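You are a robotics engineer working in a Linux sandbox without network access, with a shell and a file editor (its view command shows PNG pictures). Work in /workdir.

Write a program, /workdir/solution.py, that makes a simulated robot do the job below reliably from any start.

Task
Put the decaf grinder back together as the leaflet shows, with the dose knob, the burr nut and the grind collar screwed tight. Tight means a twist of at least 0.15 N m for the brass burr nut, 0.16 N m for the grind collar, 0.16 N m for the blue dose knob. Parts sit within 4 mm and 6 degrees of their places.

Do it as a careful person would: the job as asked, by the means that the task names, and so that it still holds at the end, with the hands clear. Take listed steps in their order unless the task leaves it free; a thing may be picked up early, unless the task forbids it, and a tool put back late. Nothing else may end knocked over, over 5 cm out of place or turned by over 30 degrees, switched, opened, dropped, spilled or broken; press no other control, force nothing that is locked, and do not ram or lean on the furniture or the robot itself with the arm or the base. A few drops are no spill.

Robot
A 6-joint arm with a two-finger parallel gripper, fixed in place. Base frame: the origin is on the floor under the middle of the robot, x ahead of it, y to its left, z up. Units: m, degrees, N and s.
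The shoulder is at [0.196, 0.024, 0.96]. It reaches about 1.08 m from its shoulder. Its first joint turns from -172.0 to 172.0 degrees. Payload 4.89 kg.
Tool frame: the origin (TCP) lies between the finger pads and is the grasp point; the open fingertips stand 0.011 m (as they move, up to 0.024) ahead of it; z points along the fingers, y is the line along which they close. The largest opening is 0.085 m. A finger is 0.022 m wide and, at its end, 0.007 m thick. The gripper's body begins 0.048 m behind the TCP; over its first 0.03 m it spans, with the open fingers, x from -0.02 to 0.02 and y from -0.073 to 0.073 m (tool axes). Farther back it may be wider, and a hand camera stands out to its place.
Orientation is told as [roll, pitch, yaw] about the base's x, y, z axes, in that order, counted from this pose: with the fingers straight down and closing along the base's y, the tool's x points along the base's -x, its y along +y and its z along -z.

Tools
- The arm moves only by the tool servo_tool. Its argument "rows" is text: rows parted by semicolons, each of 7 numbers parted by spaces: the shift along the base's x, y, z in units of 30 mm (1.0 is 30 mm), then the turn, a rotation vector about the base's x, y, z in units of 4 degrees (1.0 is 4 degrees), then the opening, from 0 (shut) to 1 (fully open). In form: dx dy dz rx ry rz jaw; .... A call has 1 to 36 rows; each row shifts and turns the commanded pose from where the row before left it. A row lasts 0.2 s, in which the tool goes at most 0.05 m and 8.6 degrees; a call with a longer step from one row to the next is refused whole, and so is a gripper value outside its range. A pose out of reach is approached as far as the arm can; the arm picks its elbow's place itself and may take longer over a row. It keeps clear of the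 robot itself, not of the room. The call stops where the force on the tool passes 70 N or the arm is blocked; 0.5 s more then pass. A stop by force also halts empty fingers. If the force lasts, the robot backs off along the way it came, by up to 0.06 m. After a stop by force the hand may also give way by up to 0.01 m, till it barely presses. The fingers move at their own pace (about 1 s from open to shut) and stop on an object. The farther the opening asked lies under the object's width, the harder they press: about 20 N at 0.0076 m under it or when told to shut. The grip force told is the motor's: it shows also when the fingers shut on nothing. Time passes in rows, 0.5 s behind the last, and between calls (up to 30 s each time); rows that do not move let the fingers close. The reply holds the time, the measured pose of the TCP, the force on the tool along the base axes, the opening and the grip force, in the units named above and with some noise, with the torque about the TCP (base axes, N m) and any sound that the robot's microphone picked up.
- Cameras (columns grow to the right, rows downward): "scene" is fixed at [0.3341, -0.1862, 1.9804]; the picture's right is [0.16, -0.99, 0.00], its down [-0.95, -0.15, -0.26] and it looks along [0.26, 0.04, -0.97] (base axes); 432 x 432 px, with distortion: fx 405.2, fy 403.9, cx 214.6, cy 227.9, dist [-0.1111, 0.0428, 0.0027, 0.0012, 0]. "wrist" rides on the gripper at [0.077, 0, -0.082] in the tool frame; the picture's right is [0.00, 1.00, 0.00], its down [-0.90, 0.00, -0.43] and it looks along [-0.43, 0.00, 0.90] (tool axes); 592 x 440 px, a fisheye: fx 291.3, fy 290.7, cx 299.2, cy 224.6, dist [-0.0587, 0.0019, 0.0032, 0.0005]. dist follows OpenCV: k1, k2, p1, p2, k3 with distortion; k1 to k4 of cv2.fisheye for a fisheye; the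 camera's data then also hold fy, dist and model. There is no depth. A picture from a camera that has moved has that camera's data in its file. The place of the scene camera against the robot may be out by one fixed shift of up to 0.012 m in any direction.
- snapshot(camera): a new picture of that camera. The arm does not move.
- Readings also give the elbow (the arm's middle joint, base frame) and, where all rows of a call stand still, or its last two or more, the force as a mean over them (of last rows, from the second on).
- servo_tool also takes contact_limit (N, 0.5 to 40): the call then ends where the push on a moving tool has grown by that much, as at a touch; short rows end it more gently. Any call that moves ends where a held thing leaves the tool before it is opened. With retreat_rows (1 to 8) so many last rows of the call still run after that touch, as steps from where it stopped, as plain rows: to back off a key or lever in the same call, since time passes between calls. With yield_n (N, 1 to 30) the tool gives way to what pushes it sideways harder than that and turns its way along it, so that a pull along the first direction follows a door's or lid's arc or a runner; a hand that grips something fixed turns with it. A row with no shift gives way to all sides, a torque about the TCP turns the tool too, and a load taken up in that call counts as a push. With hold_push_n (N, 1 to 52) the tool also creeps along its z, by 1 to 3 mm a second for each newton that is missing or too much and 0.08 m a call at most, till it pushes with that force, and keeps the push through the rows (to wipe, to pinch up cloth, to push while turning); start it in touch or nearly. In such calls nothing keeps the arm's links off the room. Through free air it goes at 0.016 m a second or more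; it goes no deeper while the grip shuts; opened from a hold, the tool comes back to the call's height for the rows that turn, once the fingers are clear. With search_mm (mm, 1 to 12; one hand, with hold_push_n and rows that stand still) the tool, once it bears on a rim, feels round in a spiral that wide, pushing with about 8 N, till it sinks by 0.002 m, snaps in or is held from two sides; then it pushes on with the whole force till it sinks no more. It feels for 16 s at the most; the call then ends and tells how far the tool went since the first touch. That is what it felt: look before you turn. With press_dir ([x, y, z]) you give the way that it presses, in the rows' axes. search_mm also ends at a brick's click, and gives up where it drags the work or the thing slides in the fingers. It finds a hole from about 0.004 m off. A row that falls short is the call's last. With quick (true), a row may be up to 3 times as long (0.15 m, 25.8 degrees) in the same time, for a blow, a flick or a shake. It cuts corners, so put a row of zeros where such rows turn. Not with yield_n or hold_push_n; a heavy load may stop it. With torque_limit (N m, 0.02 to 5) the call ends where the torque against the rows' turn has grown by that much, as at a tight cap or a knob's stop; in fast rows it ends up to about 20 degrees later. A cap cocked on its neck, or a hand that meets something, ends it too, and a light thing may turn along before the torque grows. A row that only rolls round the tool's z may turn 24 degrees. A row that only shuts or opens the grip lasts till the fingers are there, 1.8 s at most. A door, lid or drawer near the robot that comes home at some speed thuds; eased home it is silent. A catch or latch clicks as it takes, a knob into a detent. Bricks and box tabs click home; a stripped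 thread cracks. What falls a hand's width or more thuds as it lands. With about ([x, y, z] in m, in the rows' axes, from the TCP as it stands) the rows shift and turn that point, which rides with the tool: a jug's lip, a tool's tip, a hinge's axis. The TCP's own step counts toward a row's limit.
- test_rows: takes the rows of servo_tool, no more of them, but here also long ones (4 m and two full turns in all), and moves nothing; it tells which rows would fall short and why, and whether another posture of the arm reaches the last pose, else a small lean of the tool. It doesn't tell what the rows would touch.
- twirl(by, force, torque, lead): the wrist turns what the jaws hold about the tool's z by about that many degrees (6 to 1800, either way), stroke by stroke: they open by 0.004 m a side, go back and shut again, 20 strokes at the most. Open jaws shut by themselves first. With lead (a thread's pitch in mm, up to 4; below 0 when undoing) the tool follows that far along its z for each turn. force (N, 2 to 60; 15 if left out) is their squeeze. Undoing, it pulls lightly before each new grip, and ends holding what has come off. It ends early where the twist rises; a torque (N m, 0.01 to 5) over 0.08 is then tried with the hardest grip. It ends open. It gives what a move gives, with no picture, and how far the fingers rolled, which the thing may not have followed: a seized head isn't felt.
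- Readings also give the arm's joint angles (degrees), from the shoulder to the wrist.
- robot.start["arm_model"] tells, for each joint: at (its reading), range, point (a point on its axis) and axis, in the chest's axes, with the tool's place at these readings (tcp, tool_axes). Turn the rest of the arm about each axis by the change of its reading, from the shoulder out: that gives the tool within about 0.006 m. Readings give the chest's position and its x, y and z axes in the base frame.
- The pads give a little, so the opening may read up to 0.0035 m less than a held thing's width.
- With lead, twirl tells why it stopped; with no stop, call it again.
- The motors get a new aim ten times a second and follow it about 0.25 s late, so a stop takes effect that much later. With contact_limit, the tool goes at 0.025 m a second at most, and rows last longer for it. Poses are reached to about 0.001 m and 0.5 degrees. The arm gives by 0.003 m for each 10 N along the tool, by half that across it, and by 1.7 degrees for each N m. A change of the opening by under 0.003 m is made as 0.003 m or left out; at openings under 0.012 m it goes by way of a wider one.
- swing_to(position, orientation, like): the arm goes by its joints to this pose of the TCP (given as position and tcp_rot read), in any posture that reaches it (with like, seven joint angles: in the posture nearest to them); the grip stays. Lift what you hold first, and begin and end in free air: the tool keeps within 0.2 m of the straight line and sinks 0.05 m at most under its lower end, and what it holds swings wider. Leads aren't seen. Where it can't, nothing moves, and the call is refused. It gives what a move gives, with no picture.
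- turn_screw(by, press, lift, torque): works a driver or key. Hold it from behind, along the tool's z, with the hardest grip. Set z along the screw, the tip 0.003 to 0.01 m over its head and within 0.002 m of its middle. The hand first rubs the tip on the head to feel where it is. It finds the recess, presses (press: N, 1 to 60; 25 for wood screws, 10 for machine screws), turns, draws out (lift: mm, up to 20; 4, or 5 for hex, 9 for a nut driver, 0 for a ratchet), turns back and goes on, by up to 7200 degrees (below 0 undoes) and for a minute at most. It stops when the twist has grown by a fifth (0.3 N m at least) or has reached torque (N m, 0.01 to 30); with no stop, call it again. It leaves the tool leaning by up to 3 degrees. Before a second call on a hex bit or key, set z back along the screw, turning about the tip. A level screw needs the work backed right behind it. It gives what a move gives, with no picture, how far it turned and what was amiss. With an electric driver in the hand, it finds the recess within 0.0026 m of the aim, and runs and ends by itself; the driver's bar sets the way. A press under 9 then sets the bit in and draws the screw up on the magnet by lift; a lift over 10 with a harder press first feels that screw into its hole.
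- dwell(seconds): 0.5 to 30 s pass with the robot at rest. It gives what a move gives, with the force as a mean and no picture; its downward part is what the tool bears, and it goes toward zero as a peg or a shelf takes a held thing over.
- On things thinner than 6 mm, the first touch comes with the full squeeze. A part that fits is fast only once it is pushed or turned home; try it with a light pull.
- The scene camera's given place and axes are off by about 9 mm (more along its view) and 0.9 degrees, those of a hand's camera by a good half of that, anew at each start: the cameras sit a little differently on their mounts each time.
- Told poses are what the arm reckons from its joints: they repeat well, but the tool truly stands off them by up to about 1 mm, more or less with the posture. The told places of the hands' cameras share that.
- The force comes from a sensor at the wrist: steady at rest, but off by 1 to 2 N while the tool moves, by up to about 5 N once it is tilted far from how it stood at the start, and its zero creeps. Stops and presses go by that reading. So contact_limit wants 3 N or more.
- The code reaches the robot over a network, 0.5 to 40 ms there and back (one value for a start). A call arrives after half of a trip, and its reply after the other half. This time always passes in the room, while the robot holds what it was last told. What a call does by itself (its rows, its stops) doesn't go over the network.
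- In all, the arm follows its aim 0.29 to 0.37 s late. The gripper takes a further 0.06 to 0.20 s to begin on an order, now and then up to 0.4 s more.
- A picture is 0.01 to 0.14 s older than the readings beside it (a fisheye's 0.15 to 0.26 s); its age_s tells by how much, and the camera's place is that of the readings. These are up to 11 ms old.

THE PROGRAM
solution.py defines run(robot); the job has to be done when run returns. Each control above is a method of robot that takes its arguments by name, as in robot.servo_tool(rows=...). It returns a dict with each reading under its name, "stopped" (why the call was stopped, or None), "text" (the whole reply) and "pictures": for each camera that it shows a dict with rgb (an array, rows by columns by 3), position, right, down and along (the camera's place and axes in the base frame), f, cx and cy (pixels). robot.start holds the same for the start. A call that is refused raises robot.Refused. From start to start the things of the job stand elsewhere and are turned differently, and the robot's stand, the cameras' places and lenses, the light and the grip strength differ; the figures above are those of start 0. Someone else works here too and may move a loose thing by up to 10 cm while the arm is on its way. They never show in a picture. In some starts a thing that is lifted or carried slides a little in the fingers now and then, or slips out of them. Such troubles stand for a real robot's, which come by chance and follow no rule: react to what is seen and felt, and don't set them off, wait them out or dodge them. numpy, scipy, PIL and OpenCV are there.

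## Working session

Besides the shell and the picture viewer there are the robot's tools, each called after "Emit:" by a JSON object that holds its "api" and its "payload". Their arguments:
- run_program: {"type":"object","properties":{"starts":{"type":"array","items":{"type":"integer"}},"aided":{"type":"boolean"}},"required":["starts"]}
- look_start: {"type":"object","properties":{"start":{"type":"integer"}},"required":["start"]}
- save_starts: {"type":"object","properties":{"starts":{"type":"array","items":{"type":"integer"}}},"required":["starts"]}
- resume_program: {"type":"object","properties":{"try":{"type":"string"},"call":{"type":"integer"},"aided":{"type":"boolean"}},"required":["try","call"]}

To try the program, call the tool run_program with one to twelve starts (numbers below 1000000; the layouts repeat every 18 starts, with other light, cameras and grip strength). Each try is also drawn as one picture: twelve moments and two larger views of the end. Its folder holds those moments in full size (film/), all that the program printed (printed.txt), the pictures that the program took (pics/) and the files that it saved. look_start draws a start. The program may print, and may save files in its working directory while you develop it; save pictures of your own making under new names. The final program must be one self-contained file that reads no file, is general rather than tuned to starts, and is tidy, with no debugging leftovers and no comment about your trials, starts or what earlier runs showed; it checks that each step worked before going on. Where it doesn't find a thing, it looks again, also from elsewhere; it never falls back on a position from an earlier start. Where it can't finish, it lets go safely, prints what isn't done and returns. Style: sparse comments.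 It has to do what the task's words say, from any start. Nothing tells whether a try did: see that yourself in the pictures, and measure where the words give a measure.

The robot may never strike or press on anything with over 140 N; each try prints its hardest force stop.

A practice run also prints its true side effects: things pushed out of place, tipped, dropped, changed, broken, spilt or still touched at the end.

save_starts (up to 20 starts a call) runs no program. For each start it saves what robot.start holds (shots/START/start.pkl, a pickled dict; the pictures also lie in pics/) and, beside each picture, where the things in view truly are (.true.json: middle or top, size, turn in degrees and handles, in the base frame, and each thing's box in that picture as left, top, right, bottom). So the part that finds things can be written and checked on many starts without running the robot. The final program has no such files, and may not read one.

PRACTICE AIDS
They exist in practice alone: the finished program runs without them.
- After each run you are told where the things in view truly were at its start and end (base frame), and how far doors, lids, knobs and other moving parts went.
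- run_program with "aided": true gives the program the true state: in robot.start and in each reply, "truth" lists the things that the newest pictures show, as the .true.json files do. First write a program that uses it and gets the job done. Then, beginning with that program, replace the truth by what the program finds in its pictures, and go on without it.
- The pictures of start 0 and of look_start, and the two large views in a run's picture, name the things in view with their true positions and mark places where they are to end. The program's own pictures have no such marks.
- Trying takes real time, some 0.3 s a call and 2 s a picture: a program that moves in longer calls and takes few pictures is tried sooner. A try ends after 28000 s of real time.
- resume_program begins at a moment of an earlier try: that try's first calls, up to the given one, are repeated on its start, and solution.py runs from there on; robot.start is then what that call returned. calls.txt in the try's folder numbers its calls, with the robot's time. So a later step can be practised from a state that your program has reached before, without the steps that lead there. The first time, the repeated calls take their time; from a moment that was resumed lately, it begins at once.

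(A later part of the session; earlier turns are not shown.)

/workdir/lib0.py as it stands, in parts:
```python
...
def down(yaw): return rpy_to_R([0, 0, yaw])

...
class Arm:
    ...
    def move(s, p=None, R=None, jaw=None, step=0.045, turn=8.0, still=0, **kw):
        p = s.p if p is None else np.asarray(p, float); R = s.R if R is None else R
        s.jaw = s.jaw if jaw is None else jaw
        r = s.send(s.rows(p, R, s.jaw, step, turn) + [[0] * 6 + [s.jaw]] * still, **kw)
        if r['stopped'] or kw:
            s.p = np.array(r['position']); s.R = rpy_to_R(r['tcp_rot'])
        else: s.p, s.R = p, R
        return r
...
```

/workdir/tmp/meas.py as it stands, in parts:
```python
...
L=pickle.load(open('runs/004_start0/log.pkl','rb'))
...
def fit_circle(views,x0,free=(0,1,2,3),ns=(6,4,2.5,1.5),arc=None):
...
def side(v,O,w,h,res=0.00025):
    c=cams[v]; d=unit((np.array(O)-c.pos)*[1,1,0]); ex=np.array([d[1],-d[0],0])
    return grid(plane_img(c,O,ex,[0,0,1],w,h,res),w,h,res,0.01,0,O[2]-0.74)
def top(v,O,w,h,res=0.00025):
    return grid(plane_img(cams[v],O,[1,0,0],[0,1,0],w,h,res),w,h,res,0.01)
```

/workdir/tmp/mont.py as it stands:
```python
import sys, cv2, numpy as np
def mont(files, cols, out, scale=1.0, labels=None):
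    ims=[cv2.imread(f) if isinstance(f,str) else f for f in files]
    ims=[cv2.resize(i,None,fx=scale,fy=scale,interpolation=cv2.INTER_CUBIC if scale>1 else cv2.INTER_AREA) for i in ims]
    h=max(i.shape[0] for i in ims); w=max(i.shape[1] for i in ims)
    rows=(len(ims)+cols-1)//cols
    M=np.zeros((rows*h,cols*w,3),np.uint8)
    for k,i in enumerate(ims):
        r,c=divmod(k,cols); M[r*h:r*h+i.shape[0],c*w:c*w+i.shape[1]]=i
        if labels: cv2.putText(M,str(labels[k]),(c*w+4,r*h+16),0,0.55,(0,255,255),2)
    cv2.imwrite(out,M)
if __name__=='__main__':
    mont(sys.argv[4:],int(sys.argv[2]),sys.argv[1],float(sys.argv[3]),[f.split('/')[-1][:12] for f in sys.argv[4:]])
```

View /workdir/tmp/a.png

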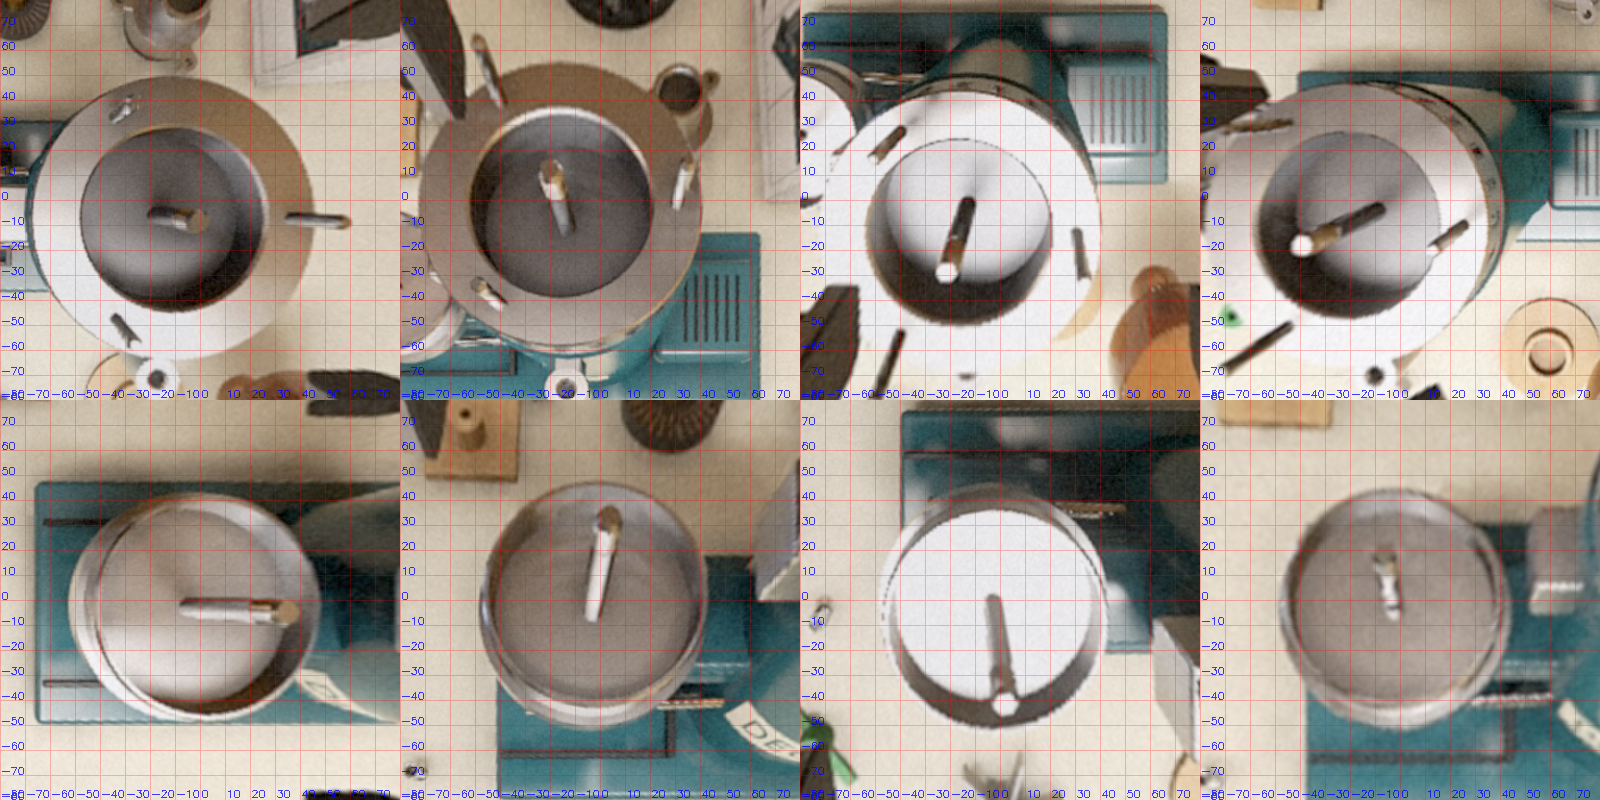

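```bash
cd /workdir && python3 - <<'E'
exec(open('tmp/meas.py').read())
V=[0,1,2,3,4,5,6,7,8]
print('tower in',fit_circle(V,[0.719,-0.1,0.93,0.034]))
print('tower out',fit_circle(V,[0.719,-0.1,0.93,0.052],ns=(4,2.5,1.5)))
print('tower in close',fit_circle([5,6,7,8],[0.719,-0.1,0.93,0.034]))
print('tower in far',fit_circle([0,1,2,3,4],[0.719,-0.1,0.93,0.034]))
for r in (0.0405,0.0435): print('doser',fit_circle([9,10,11,12,13,14],[0.599,-0.1,0.844,r],ns=(2,1.5,1)))
mont([side(12,[0.599,-0.1,0.85],0.07,0.06),side(13,[0.599,-0.1,0.85],0.07,0.06),side(14,[0.599,-0.1,0.85],0.07,0.06),
 side(12,[0.719,-0.1,0.92],0.085,0.06),side(13,[0.719,-0.1,0.92],0.085,0.06),side(14,[0.719,-0.1,0.92],0.085,0.06)],3,'tmp/a.png')
E
```

```text
tower in (array([720.18, -99.73, 927.42,  34.73]), 0.39, 720)
tower out (array([720.3 , -99.6 , 929.23,  52.87]), 0.32, 664)
tower in close (array([720.46, -99.4 , 929.34,  35.26]), 0.23, 286)
tower in far (array([720.16, -99.88, 927.51,  34.61]), 0.28, 445)
doser (array([ 599.03, -100.34,  843.43,   40.41]), 0.41, 211)
doser (array([ 599.8 , -100.32,  842.91,   43.69]), 0.38, 202)
```

View /workdir/tmp/a.png

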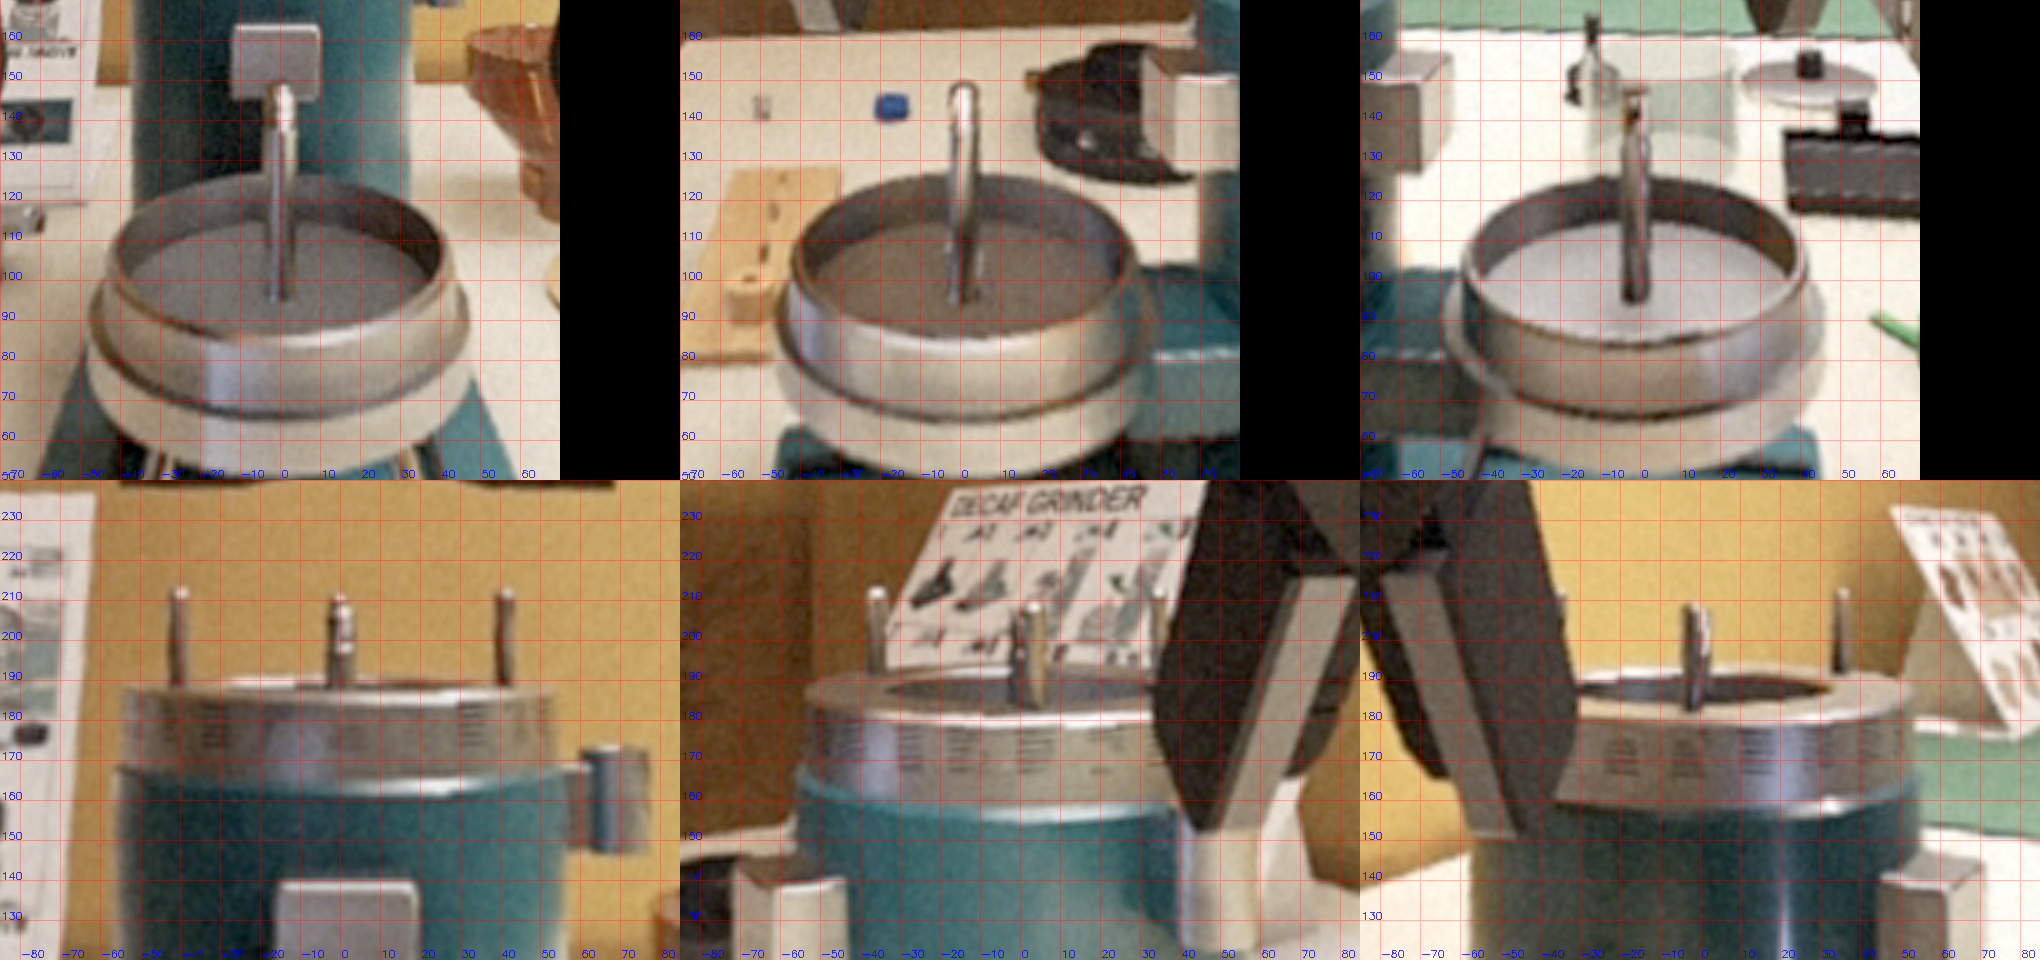

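```bash
cd /workdir && python3 - <<'E'
exec(open('tmp/meas.py').read())
G=[0.720,-0.1,0.76]
mont([top(v,G,0.19,0.09,0.0004) for v in (1,2,3,4,9,10)],2,'tmp/a.png')
print('boss',fit_circle([5,6,1,2,0],[0.72,-0.167,0.912,0.009],ns=(3,2,1.5)))
print('boss hole',fit_circle([5,6,8],[0.72,-0.167,0.912,0.004],ns=(2,1.5)))
print('floor',fit_circle([5,6,7,8],[0.72,-0.1,0.906,0.035],ns=(4,2,1.5),arc=(-1,0.2)))
print('dfloor',fit_circle([9,10,11,12,13,14],[0.6,-0.1,0.834,0.04],ns=(3,2,1.5),arc=(-1,0.3)))
print('dtop far',fit_circle([9,10,11,12,13,14],[0.6,-0.1,0.848,0.043],ns=(2,1.5),arc=(-1,0.3)))
E
```

```text
boss (array([ 720.24, -168.24,  913.54,    8.98]), 0.25, 419)
boss hole (array([ 719.97, -167.98,  911.1 ,    4.26]), 0.17, 163)
floor (array([720.47, -99.49, 911.75,  34.28]), 0.28, 122)
dfloor (array([600.18, -99.88, 835.97,  40.24]), 0.23, 191)
dtop far (array([600.43, -98.31, 849.31,  41.56]), 0.3, 196)
```

View /workdir/tmp/a.png

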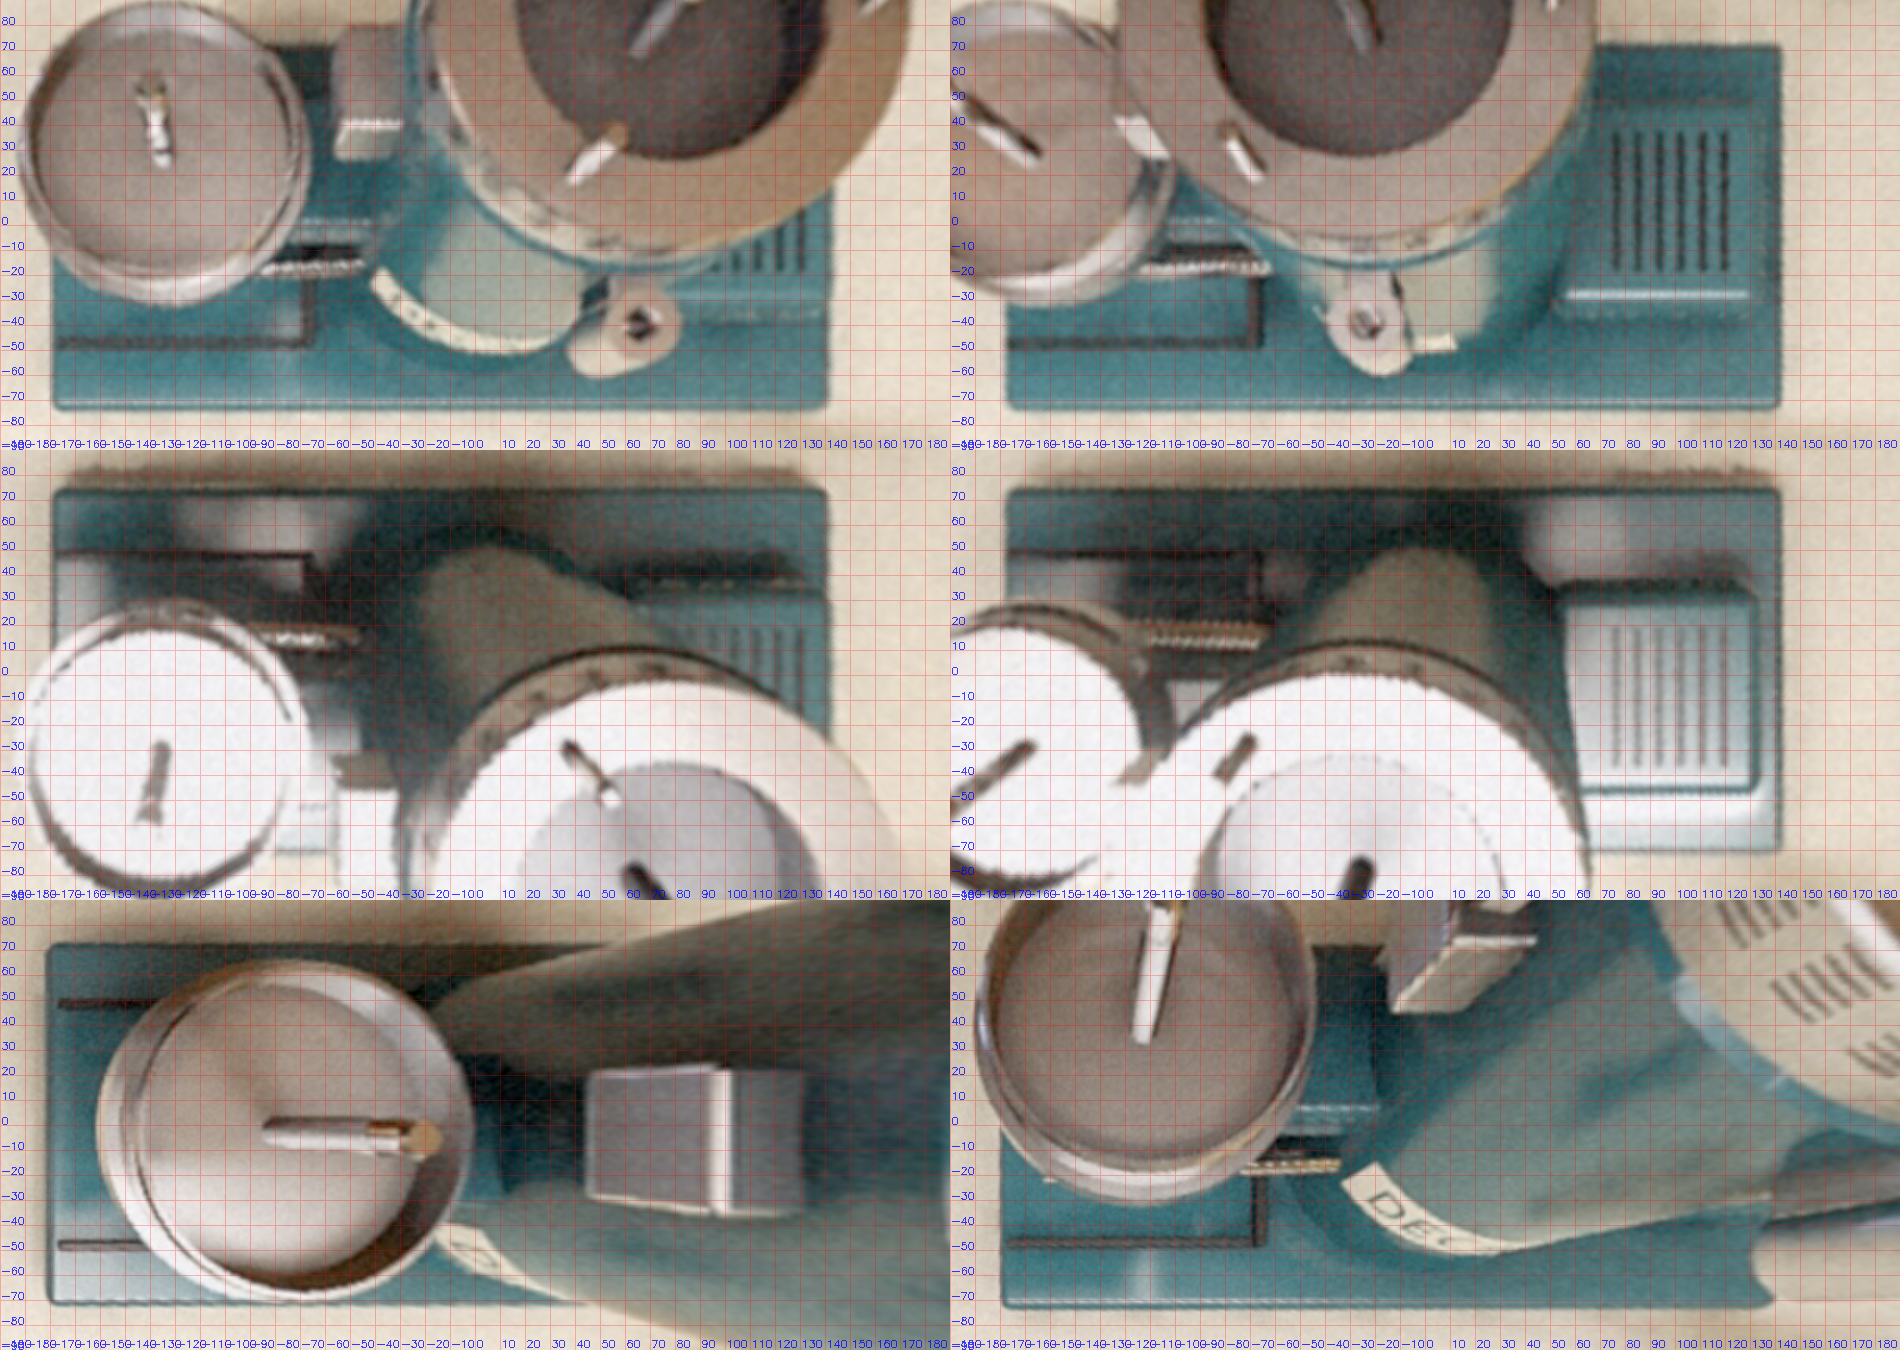

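```bash
cd /workdir && python3 - <<'E'
exec(open('tmp/meas.py').read())
T={t['name']:t for t in L[5]['truth']}
T['grind collar']=dict(centre=[0.744,0.222,0.769],size=[.118,.118,.058])
idx={r['tag']:i for i,r in enumerate(L)}
def C(n): return np.array(T[n]['centre'][:2])
def fc(n,z,r,free=(0,1,2,3),ns=(2.5,1.5,1),**k):
    x,e,m=fit_circle([idx[n]-1,idx[n]],[*C(n),0.74+z/1000,r/1000],free,ns,**k); print(n,z,r,'->',np.round(x-np.r_[C(n)*1000,740,0],1),e,m)
fc('dosing star',26,11); fc('dosing star',26,4.5)
fc('green sweeper',16,11); fc('green sweeper',16,4.5)
fc('blue dose knob',13,12.5); fc('blue dose knob',13,4.5)
fc('brass burr nut',13,10.5); fc('brass burr nut',13,4.5)
fc('lower burr',26,12); fc('lower burr',26,4.5); fc('lower burr',10,32,arc=(-1,-0.2))
fc('silver doser lid',6,49); fc('black hopper lid',6,57)
fc('clear doser ring',62,47);fc('clear doser ring',62,44)
fc('upper burr carrier',54,21);fc('upper burr carrier',54,16)
fc('grind collar',58,27);fc('grind collar',58,22); fc('grind collar',40,59,arc=(-1,-0.2))
fc('bean hopper',100,55)
ims=[]
for n in ['dosing star','silver doser lid','lower burr','upper burr carrier','red stop pin','finger guard','black hopper lid','grind collar']:
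    ims.append(side(idx[n],[*C(n),0.77],0.06,0.05))
mont(ims,4,'tmp/a.png')
n='bean hopper'
ims=[side(v,[*C(n),0.79],0.06,0.07) for v in (12,13,idx[n],idx['dosing star'])]
n='upper burr carrier'
ims+=[side(14,[*C(n),0.77],0.06,0.05),top(idx[n]-1,[*C(n),0.74+0.03],0.06,0.06)]
n='grounds pan'
ims+=[top(idx[n]-1,[*C(n),0.74+0.012],0.07,0.07,0.0003),side(idx[n],[C(n)[0]-0.011,C(n)[1]-0.03,0.76],0.06,0.05)]
mont(ims,4,'tmp/b.png')
E
```

```text
dosing star 26 11 -> [ 1.2  0.2 26.6 10.9] 0.24 160
dosing star 26 4.5 -> [ 1.2  0.1 26.7  4.1] 0.25 177
green sweeper 16 11 -> [ 1.2 -0.2 16.1 11. ] 0.22 166
green sweeper 16 4.5 -> [ 1.3 -0.1 16.3  4. ] 0.23 180
blue dose knob 13 12.5 -> [-0.1  0.2 13.8 12. ] 0.26 147
blue dose knob 13 4.5 -> [ 0.4  0.3 14.1  3.8] 0.22 180
brass burr nut 13 10.5 -> [ 0.3 -0.  13.  10.1] 0.24 163
brass burr nut 13 4.5 -> [ 0.2  0.  14.1  4. ] 0.22 176
lower burr 26 12 -> [ 0.5  0.6 26.1 11. ] 0.25 156
lower burr 26 4.5 -> [ 0.7  0.6 26.3  4.1] 0.24 180
lower burr 10 32 -> [ 0.9  0.4 12.1 31.8] 0.24 91
silver doser lid 6 49 -> [ 2.3  0.   5.7 49.9] 0.23 130
black hopper lid 6 57 -> [ 2.   0.5  6.5 57.5] 0.22 129
clear doser ring 62 47 -> [-0.  -0.2 63.  46.8] 0.25 153
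clear doser ring 62 44 -> [ 0.8 -0.2 61.2 44.1] 0.25 119
upper burr carrier 54 21 -> [-1.  -0.6 55.1 21.5] 0.43 61
upper burr carrier 54 16 -> [-2.9 -0.8 57.7 15.6] 0.31 62
grind collar 58 27 -> [ 0.6  1.1 58.  27.1] 0.32 130
grind collar 58 22 -> [ 1.   0.6 58.1 21.3] 0.24 147
grind collar 40 59 -> [ 0.3  0.8 38.7 58.8] 0.2 92
bean hopper 100 55 -> [ 2.000e-01 -1.000e-01  1.004e+02  5.480e+01] 0.19 159
```

View /workdir/tmp/a.png

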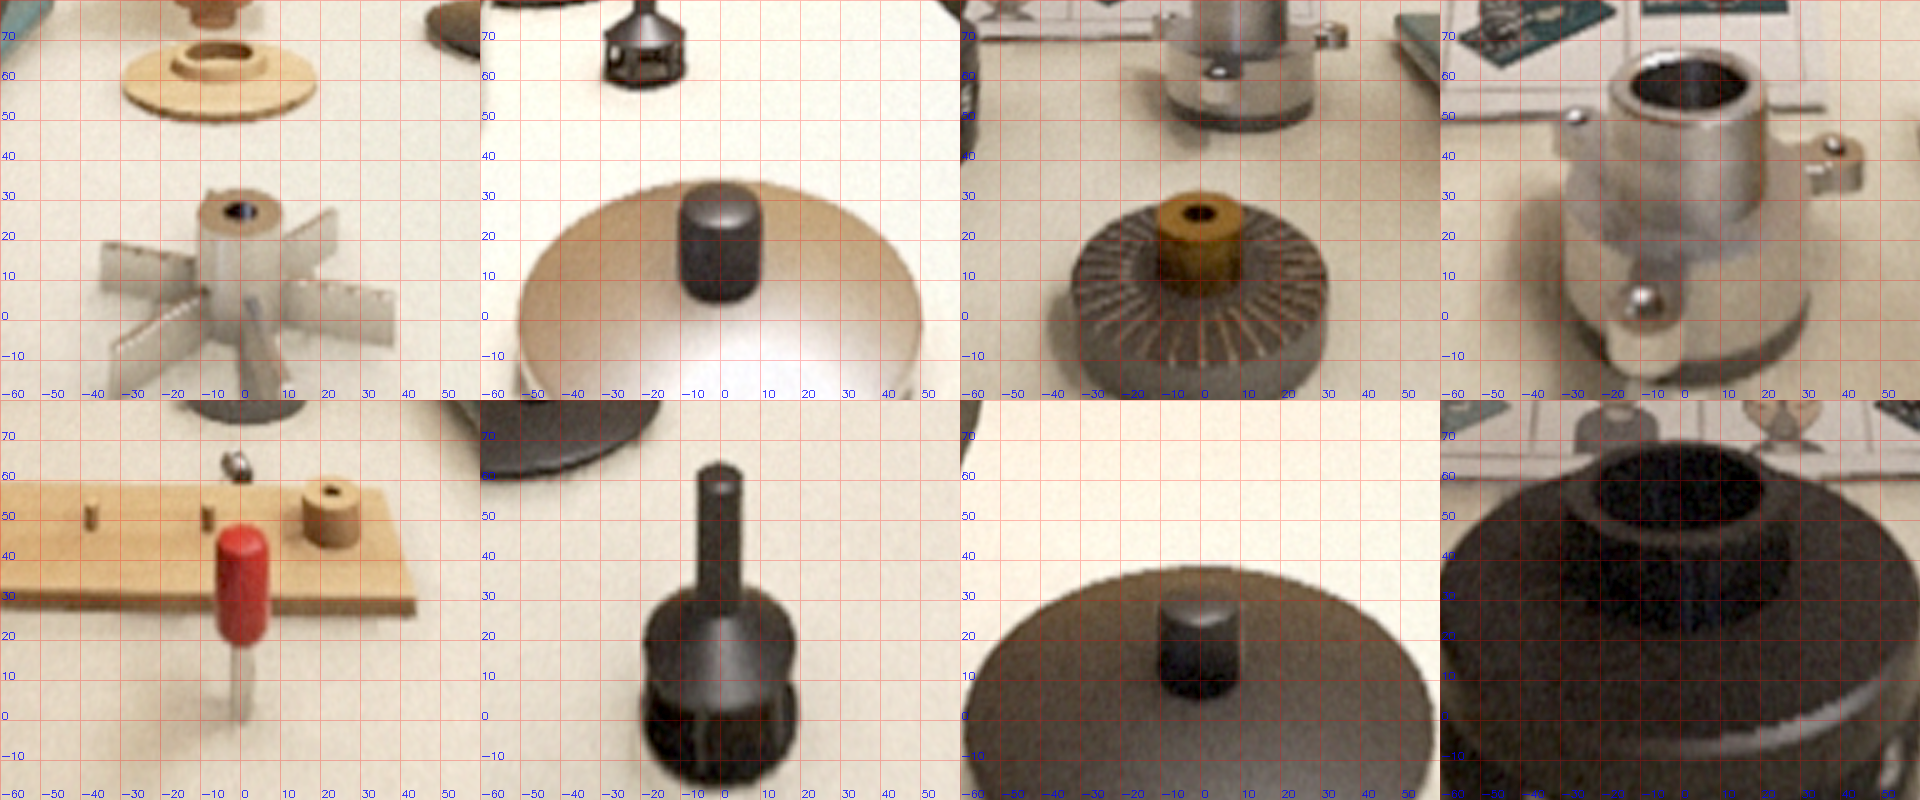

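View /workdir/tmp/b.png

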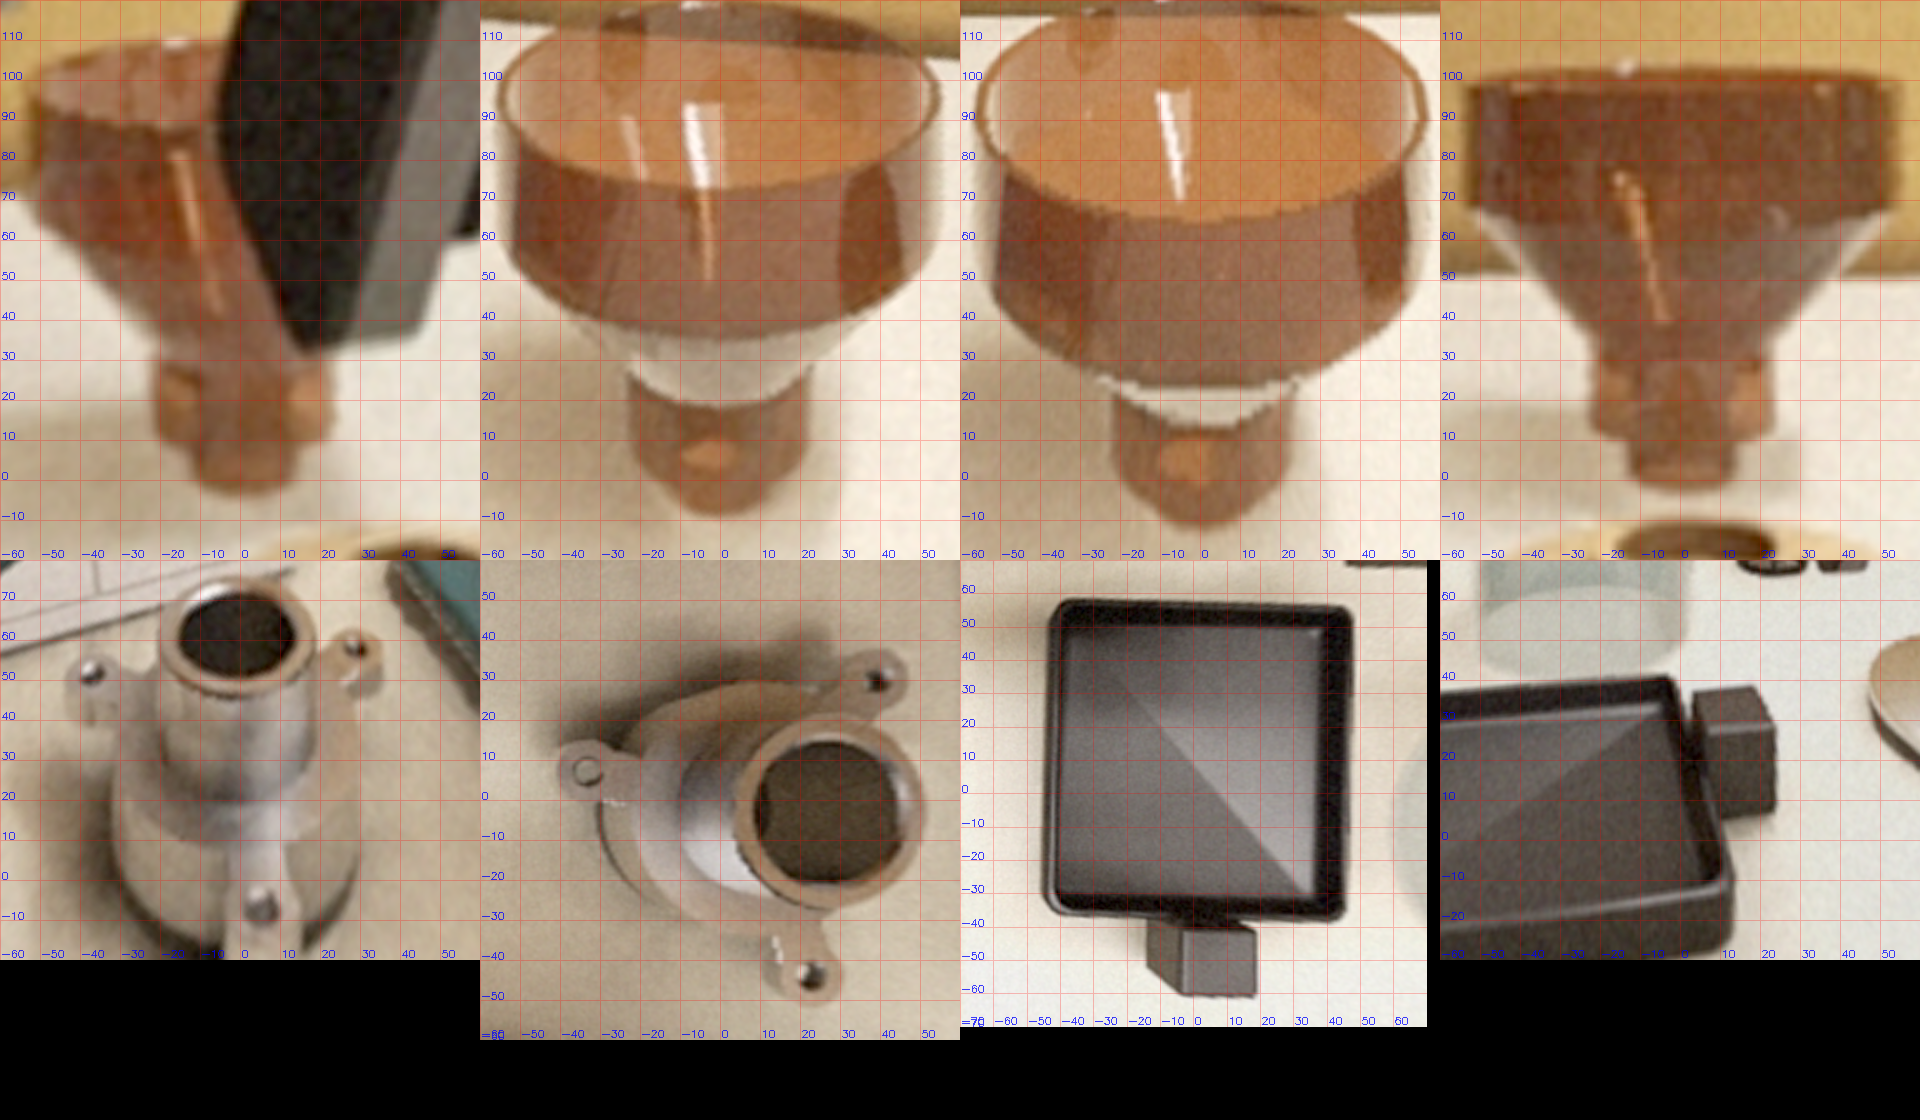

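```bash
cd /workdir
cat > main_t.py <<'E'

def run(robot):
    a = Arm(robot)
    def show(t, r): print(t, r['time_s'], r['position'], r['tcp_rot'], r['ft_force'], r['finger_gap'], r['stopped'])
    show('a', a.move([0.62, 0.42, 1.1], down(0)))
    for i in range(3): show('still', robot.servo_tool(rows='0 0 0 0 0 0 1'))
    show('b', a.move([0.62, 0.42, 0.80], down(0)))
    for i in range(3): show('still', robot.servo_tool(rows='0 0 0 0 0 0 1'))
    show('dwell', robot.dwell(seconds=1))
    for i in range(5): show('x+.3', robot.servo_tool(rows='0.01 0 0 0 0 0 1'))
    for i in range(5): show('y+.3', robot.servo_tool(rows='0 0.01 0 0 0 0 1'))
    for i in range(3): show('rz+.2', robot.servo_tool(rows='0 0 0 0 0 0.05 1'))
    for i in range(2): show('x-2', robot.servo_tool(rows='-0.0667 0 0 0 0 0 1'))
    for jaw in (1, 0.7, 0.5, 0.3, 0.15, 0):
        r = robot.servo_tool(rows='0 0 0 0 0 0 %f' % jaw); show('jaw', r)
        r = robot.servo_tool(rows='; '.join(['0 0 -0.1 0 0 0 %f' % jaw] * 20), contact_limit=4); show('touch', r)
        if jaw == 1: print(r['text'])
        show('dwell', robot.dwell(seconds=0.5))
        show('still', robot.servo_tool(rows='0 0 0 0 0 0 %f' % jaw))
        show('up', robot.servo_tool(rows='0 0 0.8 0 0 0 %f' % jaw))
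    show('up', robot.servo_tool(rows='0 0 1.5 0 0 0 1;0 0 1.5 0 0 0 1;0 0 1.5 0 0 0 1'))
    show('quick', robot.servo_tool(rows='0 0 0 0 0 6 1;0 0 0 0 0 6 1;0 0 0 0 0 6 1'))
    show('still', robot.servo_tool(rows='0 0 0 0 0 0 1'))
    r = robot.test_rows(rows='-15 0 0 0 0 0 1'); print(r)
    r = robot.test_rows(rows='0 0 0 0 -22 0 1'); print(r)
    r = robot.test_rows(rows='0 0 0 0 0 50 1'); print(r)
    r = robot.twirl(by=360, force=20, torque=0.2, lead=1); print(r['text'], r.keys())
E
cat lib0.py main_t.py > solution.py
```

```text
(no output)
```

Emit:
{"api": "run_program", "payload": {"starts": [0], "aided": true}}

```text
start 0: the program ran to its end; ended at 73 s after 61 calls; force stops 0; side effects: none; picture: runs/005_start0/film.png
truly, at the start (base frame, m): grounds pan middle [0.502, -0.411, 0.753], turned -2.0 degrees; dosing star middle [0.613, -0.283, 0.753], turned -106.0 degrees; green sweeper middle [0.493, -0.237, 0.748], turned 130.0 degrees; clear doser ring middle [0.617, -0.423, 0.771], turned -84.0 degrees; silver doser lid middle [0.519, -0.56, 0.755], turned -52.0 degrees; lower burr middle [0.658, 0.08, 0.753], turned -67.0 degrees; upper burr carrier middle [0.778, 0.064, 0.767], turned 78.0 degrees; red stop pin middle [0.47, 0.085, 0.763], turned -45.0 degrees; bean hopper middle [0.856, -0.269, 0.79], turned 113.0 degrees; finger guard middle [0.673, -0.526, 0.77], turned 46.0 degrees; black hopper lid middle [0.823, -0.445, 0.755], turned -113.0 degrees; blue dose knob middle [0.6, 0.29, 0.747], turned -34.0 degrees; brass burr nut middle [0.708, 0.332, 0.747], turned -49.0 degrees; grind collar middle [0.744, 0.222, 0.769], turned -24.0 degrees
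truly, at the end (base frame, m): grounds pan middle [0.502, -0.411, 0.753], turned -2.0 degrees; dosing star middle [0.613, -0.283, 0.753], turned -106.0 degrees; green sweeper middle [0.493, -0.237, 0.748], turned 130.0 degrees; clear doser ring middle [0.617, -0.423, 0.771], turned -84.0 degrees; silver doser lid middle [0.519, -0.56, 0.755], turned -52.0 degrees; lower burr middle [0.658, 0.08, 0.753], turned -67.0 degrees; small spring middle [0.515, 0.294, 0.748], turned 17.0 degrees; upper burr carrier middle [0.778, 0.064, 0.767], turned 78.0 degrees; red stop pin middle [0.47, 0.085, 0.763], turned -45.0 degrees; bean hopper middle [0.856, -0.269, 0.79], turned 113.0 degrees; finger guard middle [0.673, -0.526, 0.77], turned 46.0 degrees; black hopper lid middle [0.823, -0.445, 0.755], turned -113.0 degrees; blue dose knob middle [0.6, 0.29, 0.747], turned -34.0 degrees; brass burr nut middle [0.708, 0.332, 0.747], turned -49.0 degrees; grind collar middle [0.744, 0.222, 0.769], turned -24.0 degrees; peg board middle [0.534, 0.115, 0.751], turned -92.0 degrees
84.0, 'tilt': 0, 'foot_top_z': [0.74, 0.802]}, {'name': 'silver doser lid', 'centre': [0.519, -0.56, 0.755], 'size': [0.098, 0.098, 0.03], 'yaw': -52.0, 'tilt': 0, 'foot_top_z': [0.74, 0.769]}, {'name': 'lower burr', 'centre': [0.658, 0.08, 0.753], 'size': [0.064, 0.064, 0.026], 'yaw': -67.0, 'tilt': 0, 'foot_top_z': [0.74, 0.766]}, {'name': 'upper burr carrier', 'centre': [0.778, 0.064, 0.767], 'size': [0.092, 0.084, 0.054], 'yaw': 78.0, 'tilt': 0, 'foot_top_z': [0.74, 0.794]}, {'name': 'red stop pin', 'centre': [0.47, 0.085, 0.763], 'size': [0.014, 0.014, 0.046], 'yaw': -45.0, 'tilt': 0, 'foot_top_z': [0.74, 0.786]}, {'name': 'bean hopper', 'centre': [0.856, -0.269, 0.79], 'size': [0.11, 0.11, 0.1], 'yaw':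 113.0, 'tilt': 0, 'foot_top_z': [0.74, 0.84]}, {'name': 'finger guard', 'centre': [0.673, -0.526, 0.77], 'size': [0.04, 0.04, 0.061], 'yaw': 46.0, 'tilt': 0, 'foot_top_z': [0.74, 0.801]}, {'name': 'black hopper lid', 'centre': [0.823, -0.445, 0.755], 'size': [0.114, 0.114, 0.03], 'yaw': -113.0, 'tilt': 0, 'foot_top_z': [0.74, 0.769]}, {'name': 'blue dose knob', 'centre': [0.6, 0.29, 0.747], 'size': [0.025, 0.025, 0.013], 'yaw': -34.0, 'tilt': 0, 'foot_top_z': [0.74, 0.753]}, {'name': 'brass burr nut', 'centre': [0.708, 0.332, 0.747], 'size': [0.021, 0.021, 0.013], 'yaw': -49.0, 'tilt': 0, 'foot_top_z': [0.74, 0.753]}, {'name': 'grind collar', 'centre': [0.744, 0.222, 0.769], 'size': [0.118, 0.118, 0.058], 'yaw': -24.0, 'tilt': 0, 'foot_top_z': [0.74, 0.798]}, {'name': 'peg board', 'centre': [0.534, 0.115, 0.751], 'size': [0.17, 0.06, 0.022], 'yaw': -92.0, 'tilt': 0, 'foot_top_z': [0.74, 0.762]}, {'name': 'grinder leaflet', 'centre': [0.957, 0.222, 0.873], 'size': [0.42, 0.193, 0.265], 'yaw': -87.0, 'tilt': 0, 'foot_top_z': [0.74, 1.005]}], 'pictures': {}}
time_s: 72.8
position: [0.6172, 0.4209, 0.9226]
tcp_rot: [0.1, 0.1, 72.7]
ft_force: [-0.5, -0.1, -0.6]
mean force: [-0.31, -0.19, -0.76]
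ft_torque: [0.02, -0.08, -0.01]
finger_gap: 0.0
gripper_force: 16.2
joint angles: [26.0, 32.1, 0.0, 81.2, 113.2, 90.0, -46.7]
elbow: [0.2599, 0.105, 1.32]
chest position: [0.0001, -0.0, 0.96]
chest axes: [[1.0, 0.0, 0.0], [0.0, 1.0, 0.0], [0.0, 0.0, 1.0]]
fingers rolled: 0.0
strokes: 0
stopped: the jaws are shut, and hold nothing dict_keys(['stopped', 'text', 'time_s', 'position', 'tcp_rot', 'ft_force', 'mean force', 'ft_torque', 'finger_gap', 'gripper_force', 'joint angles', 'elbow', 'chest position', 'chest axes', 'fingers rolled', 'strokes', 'truth', 'pictures'])
```

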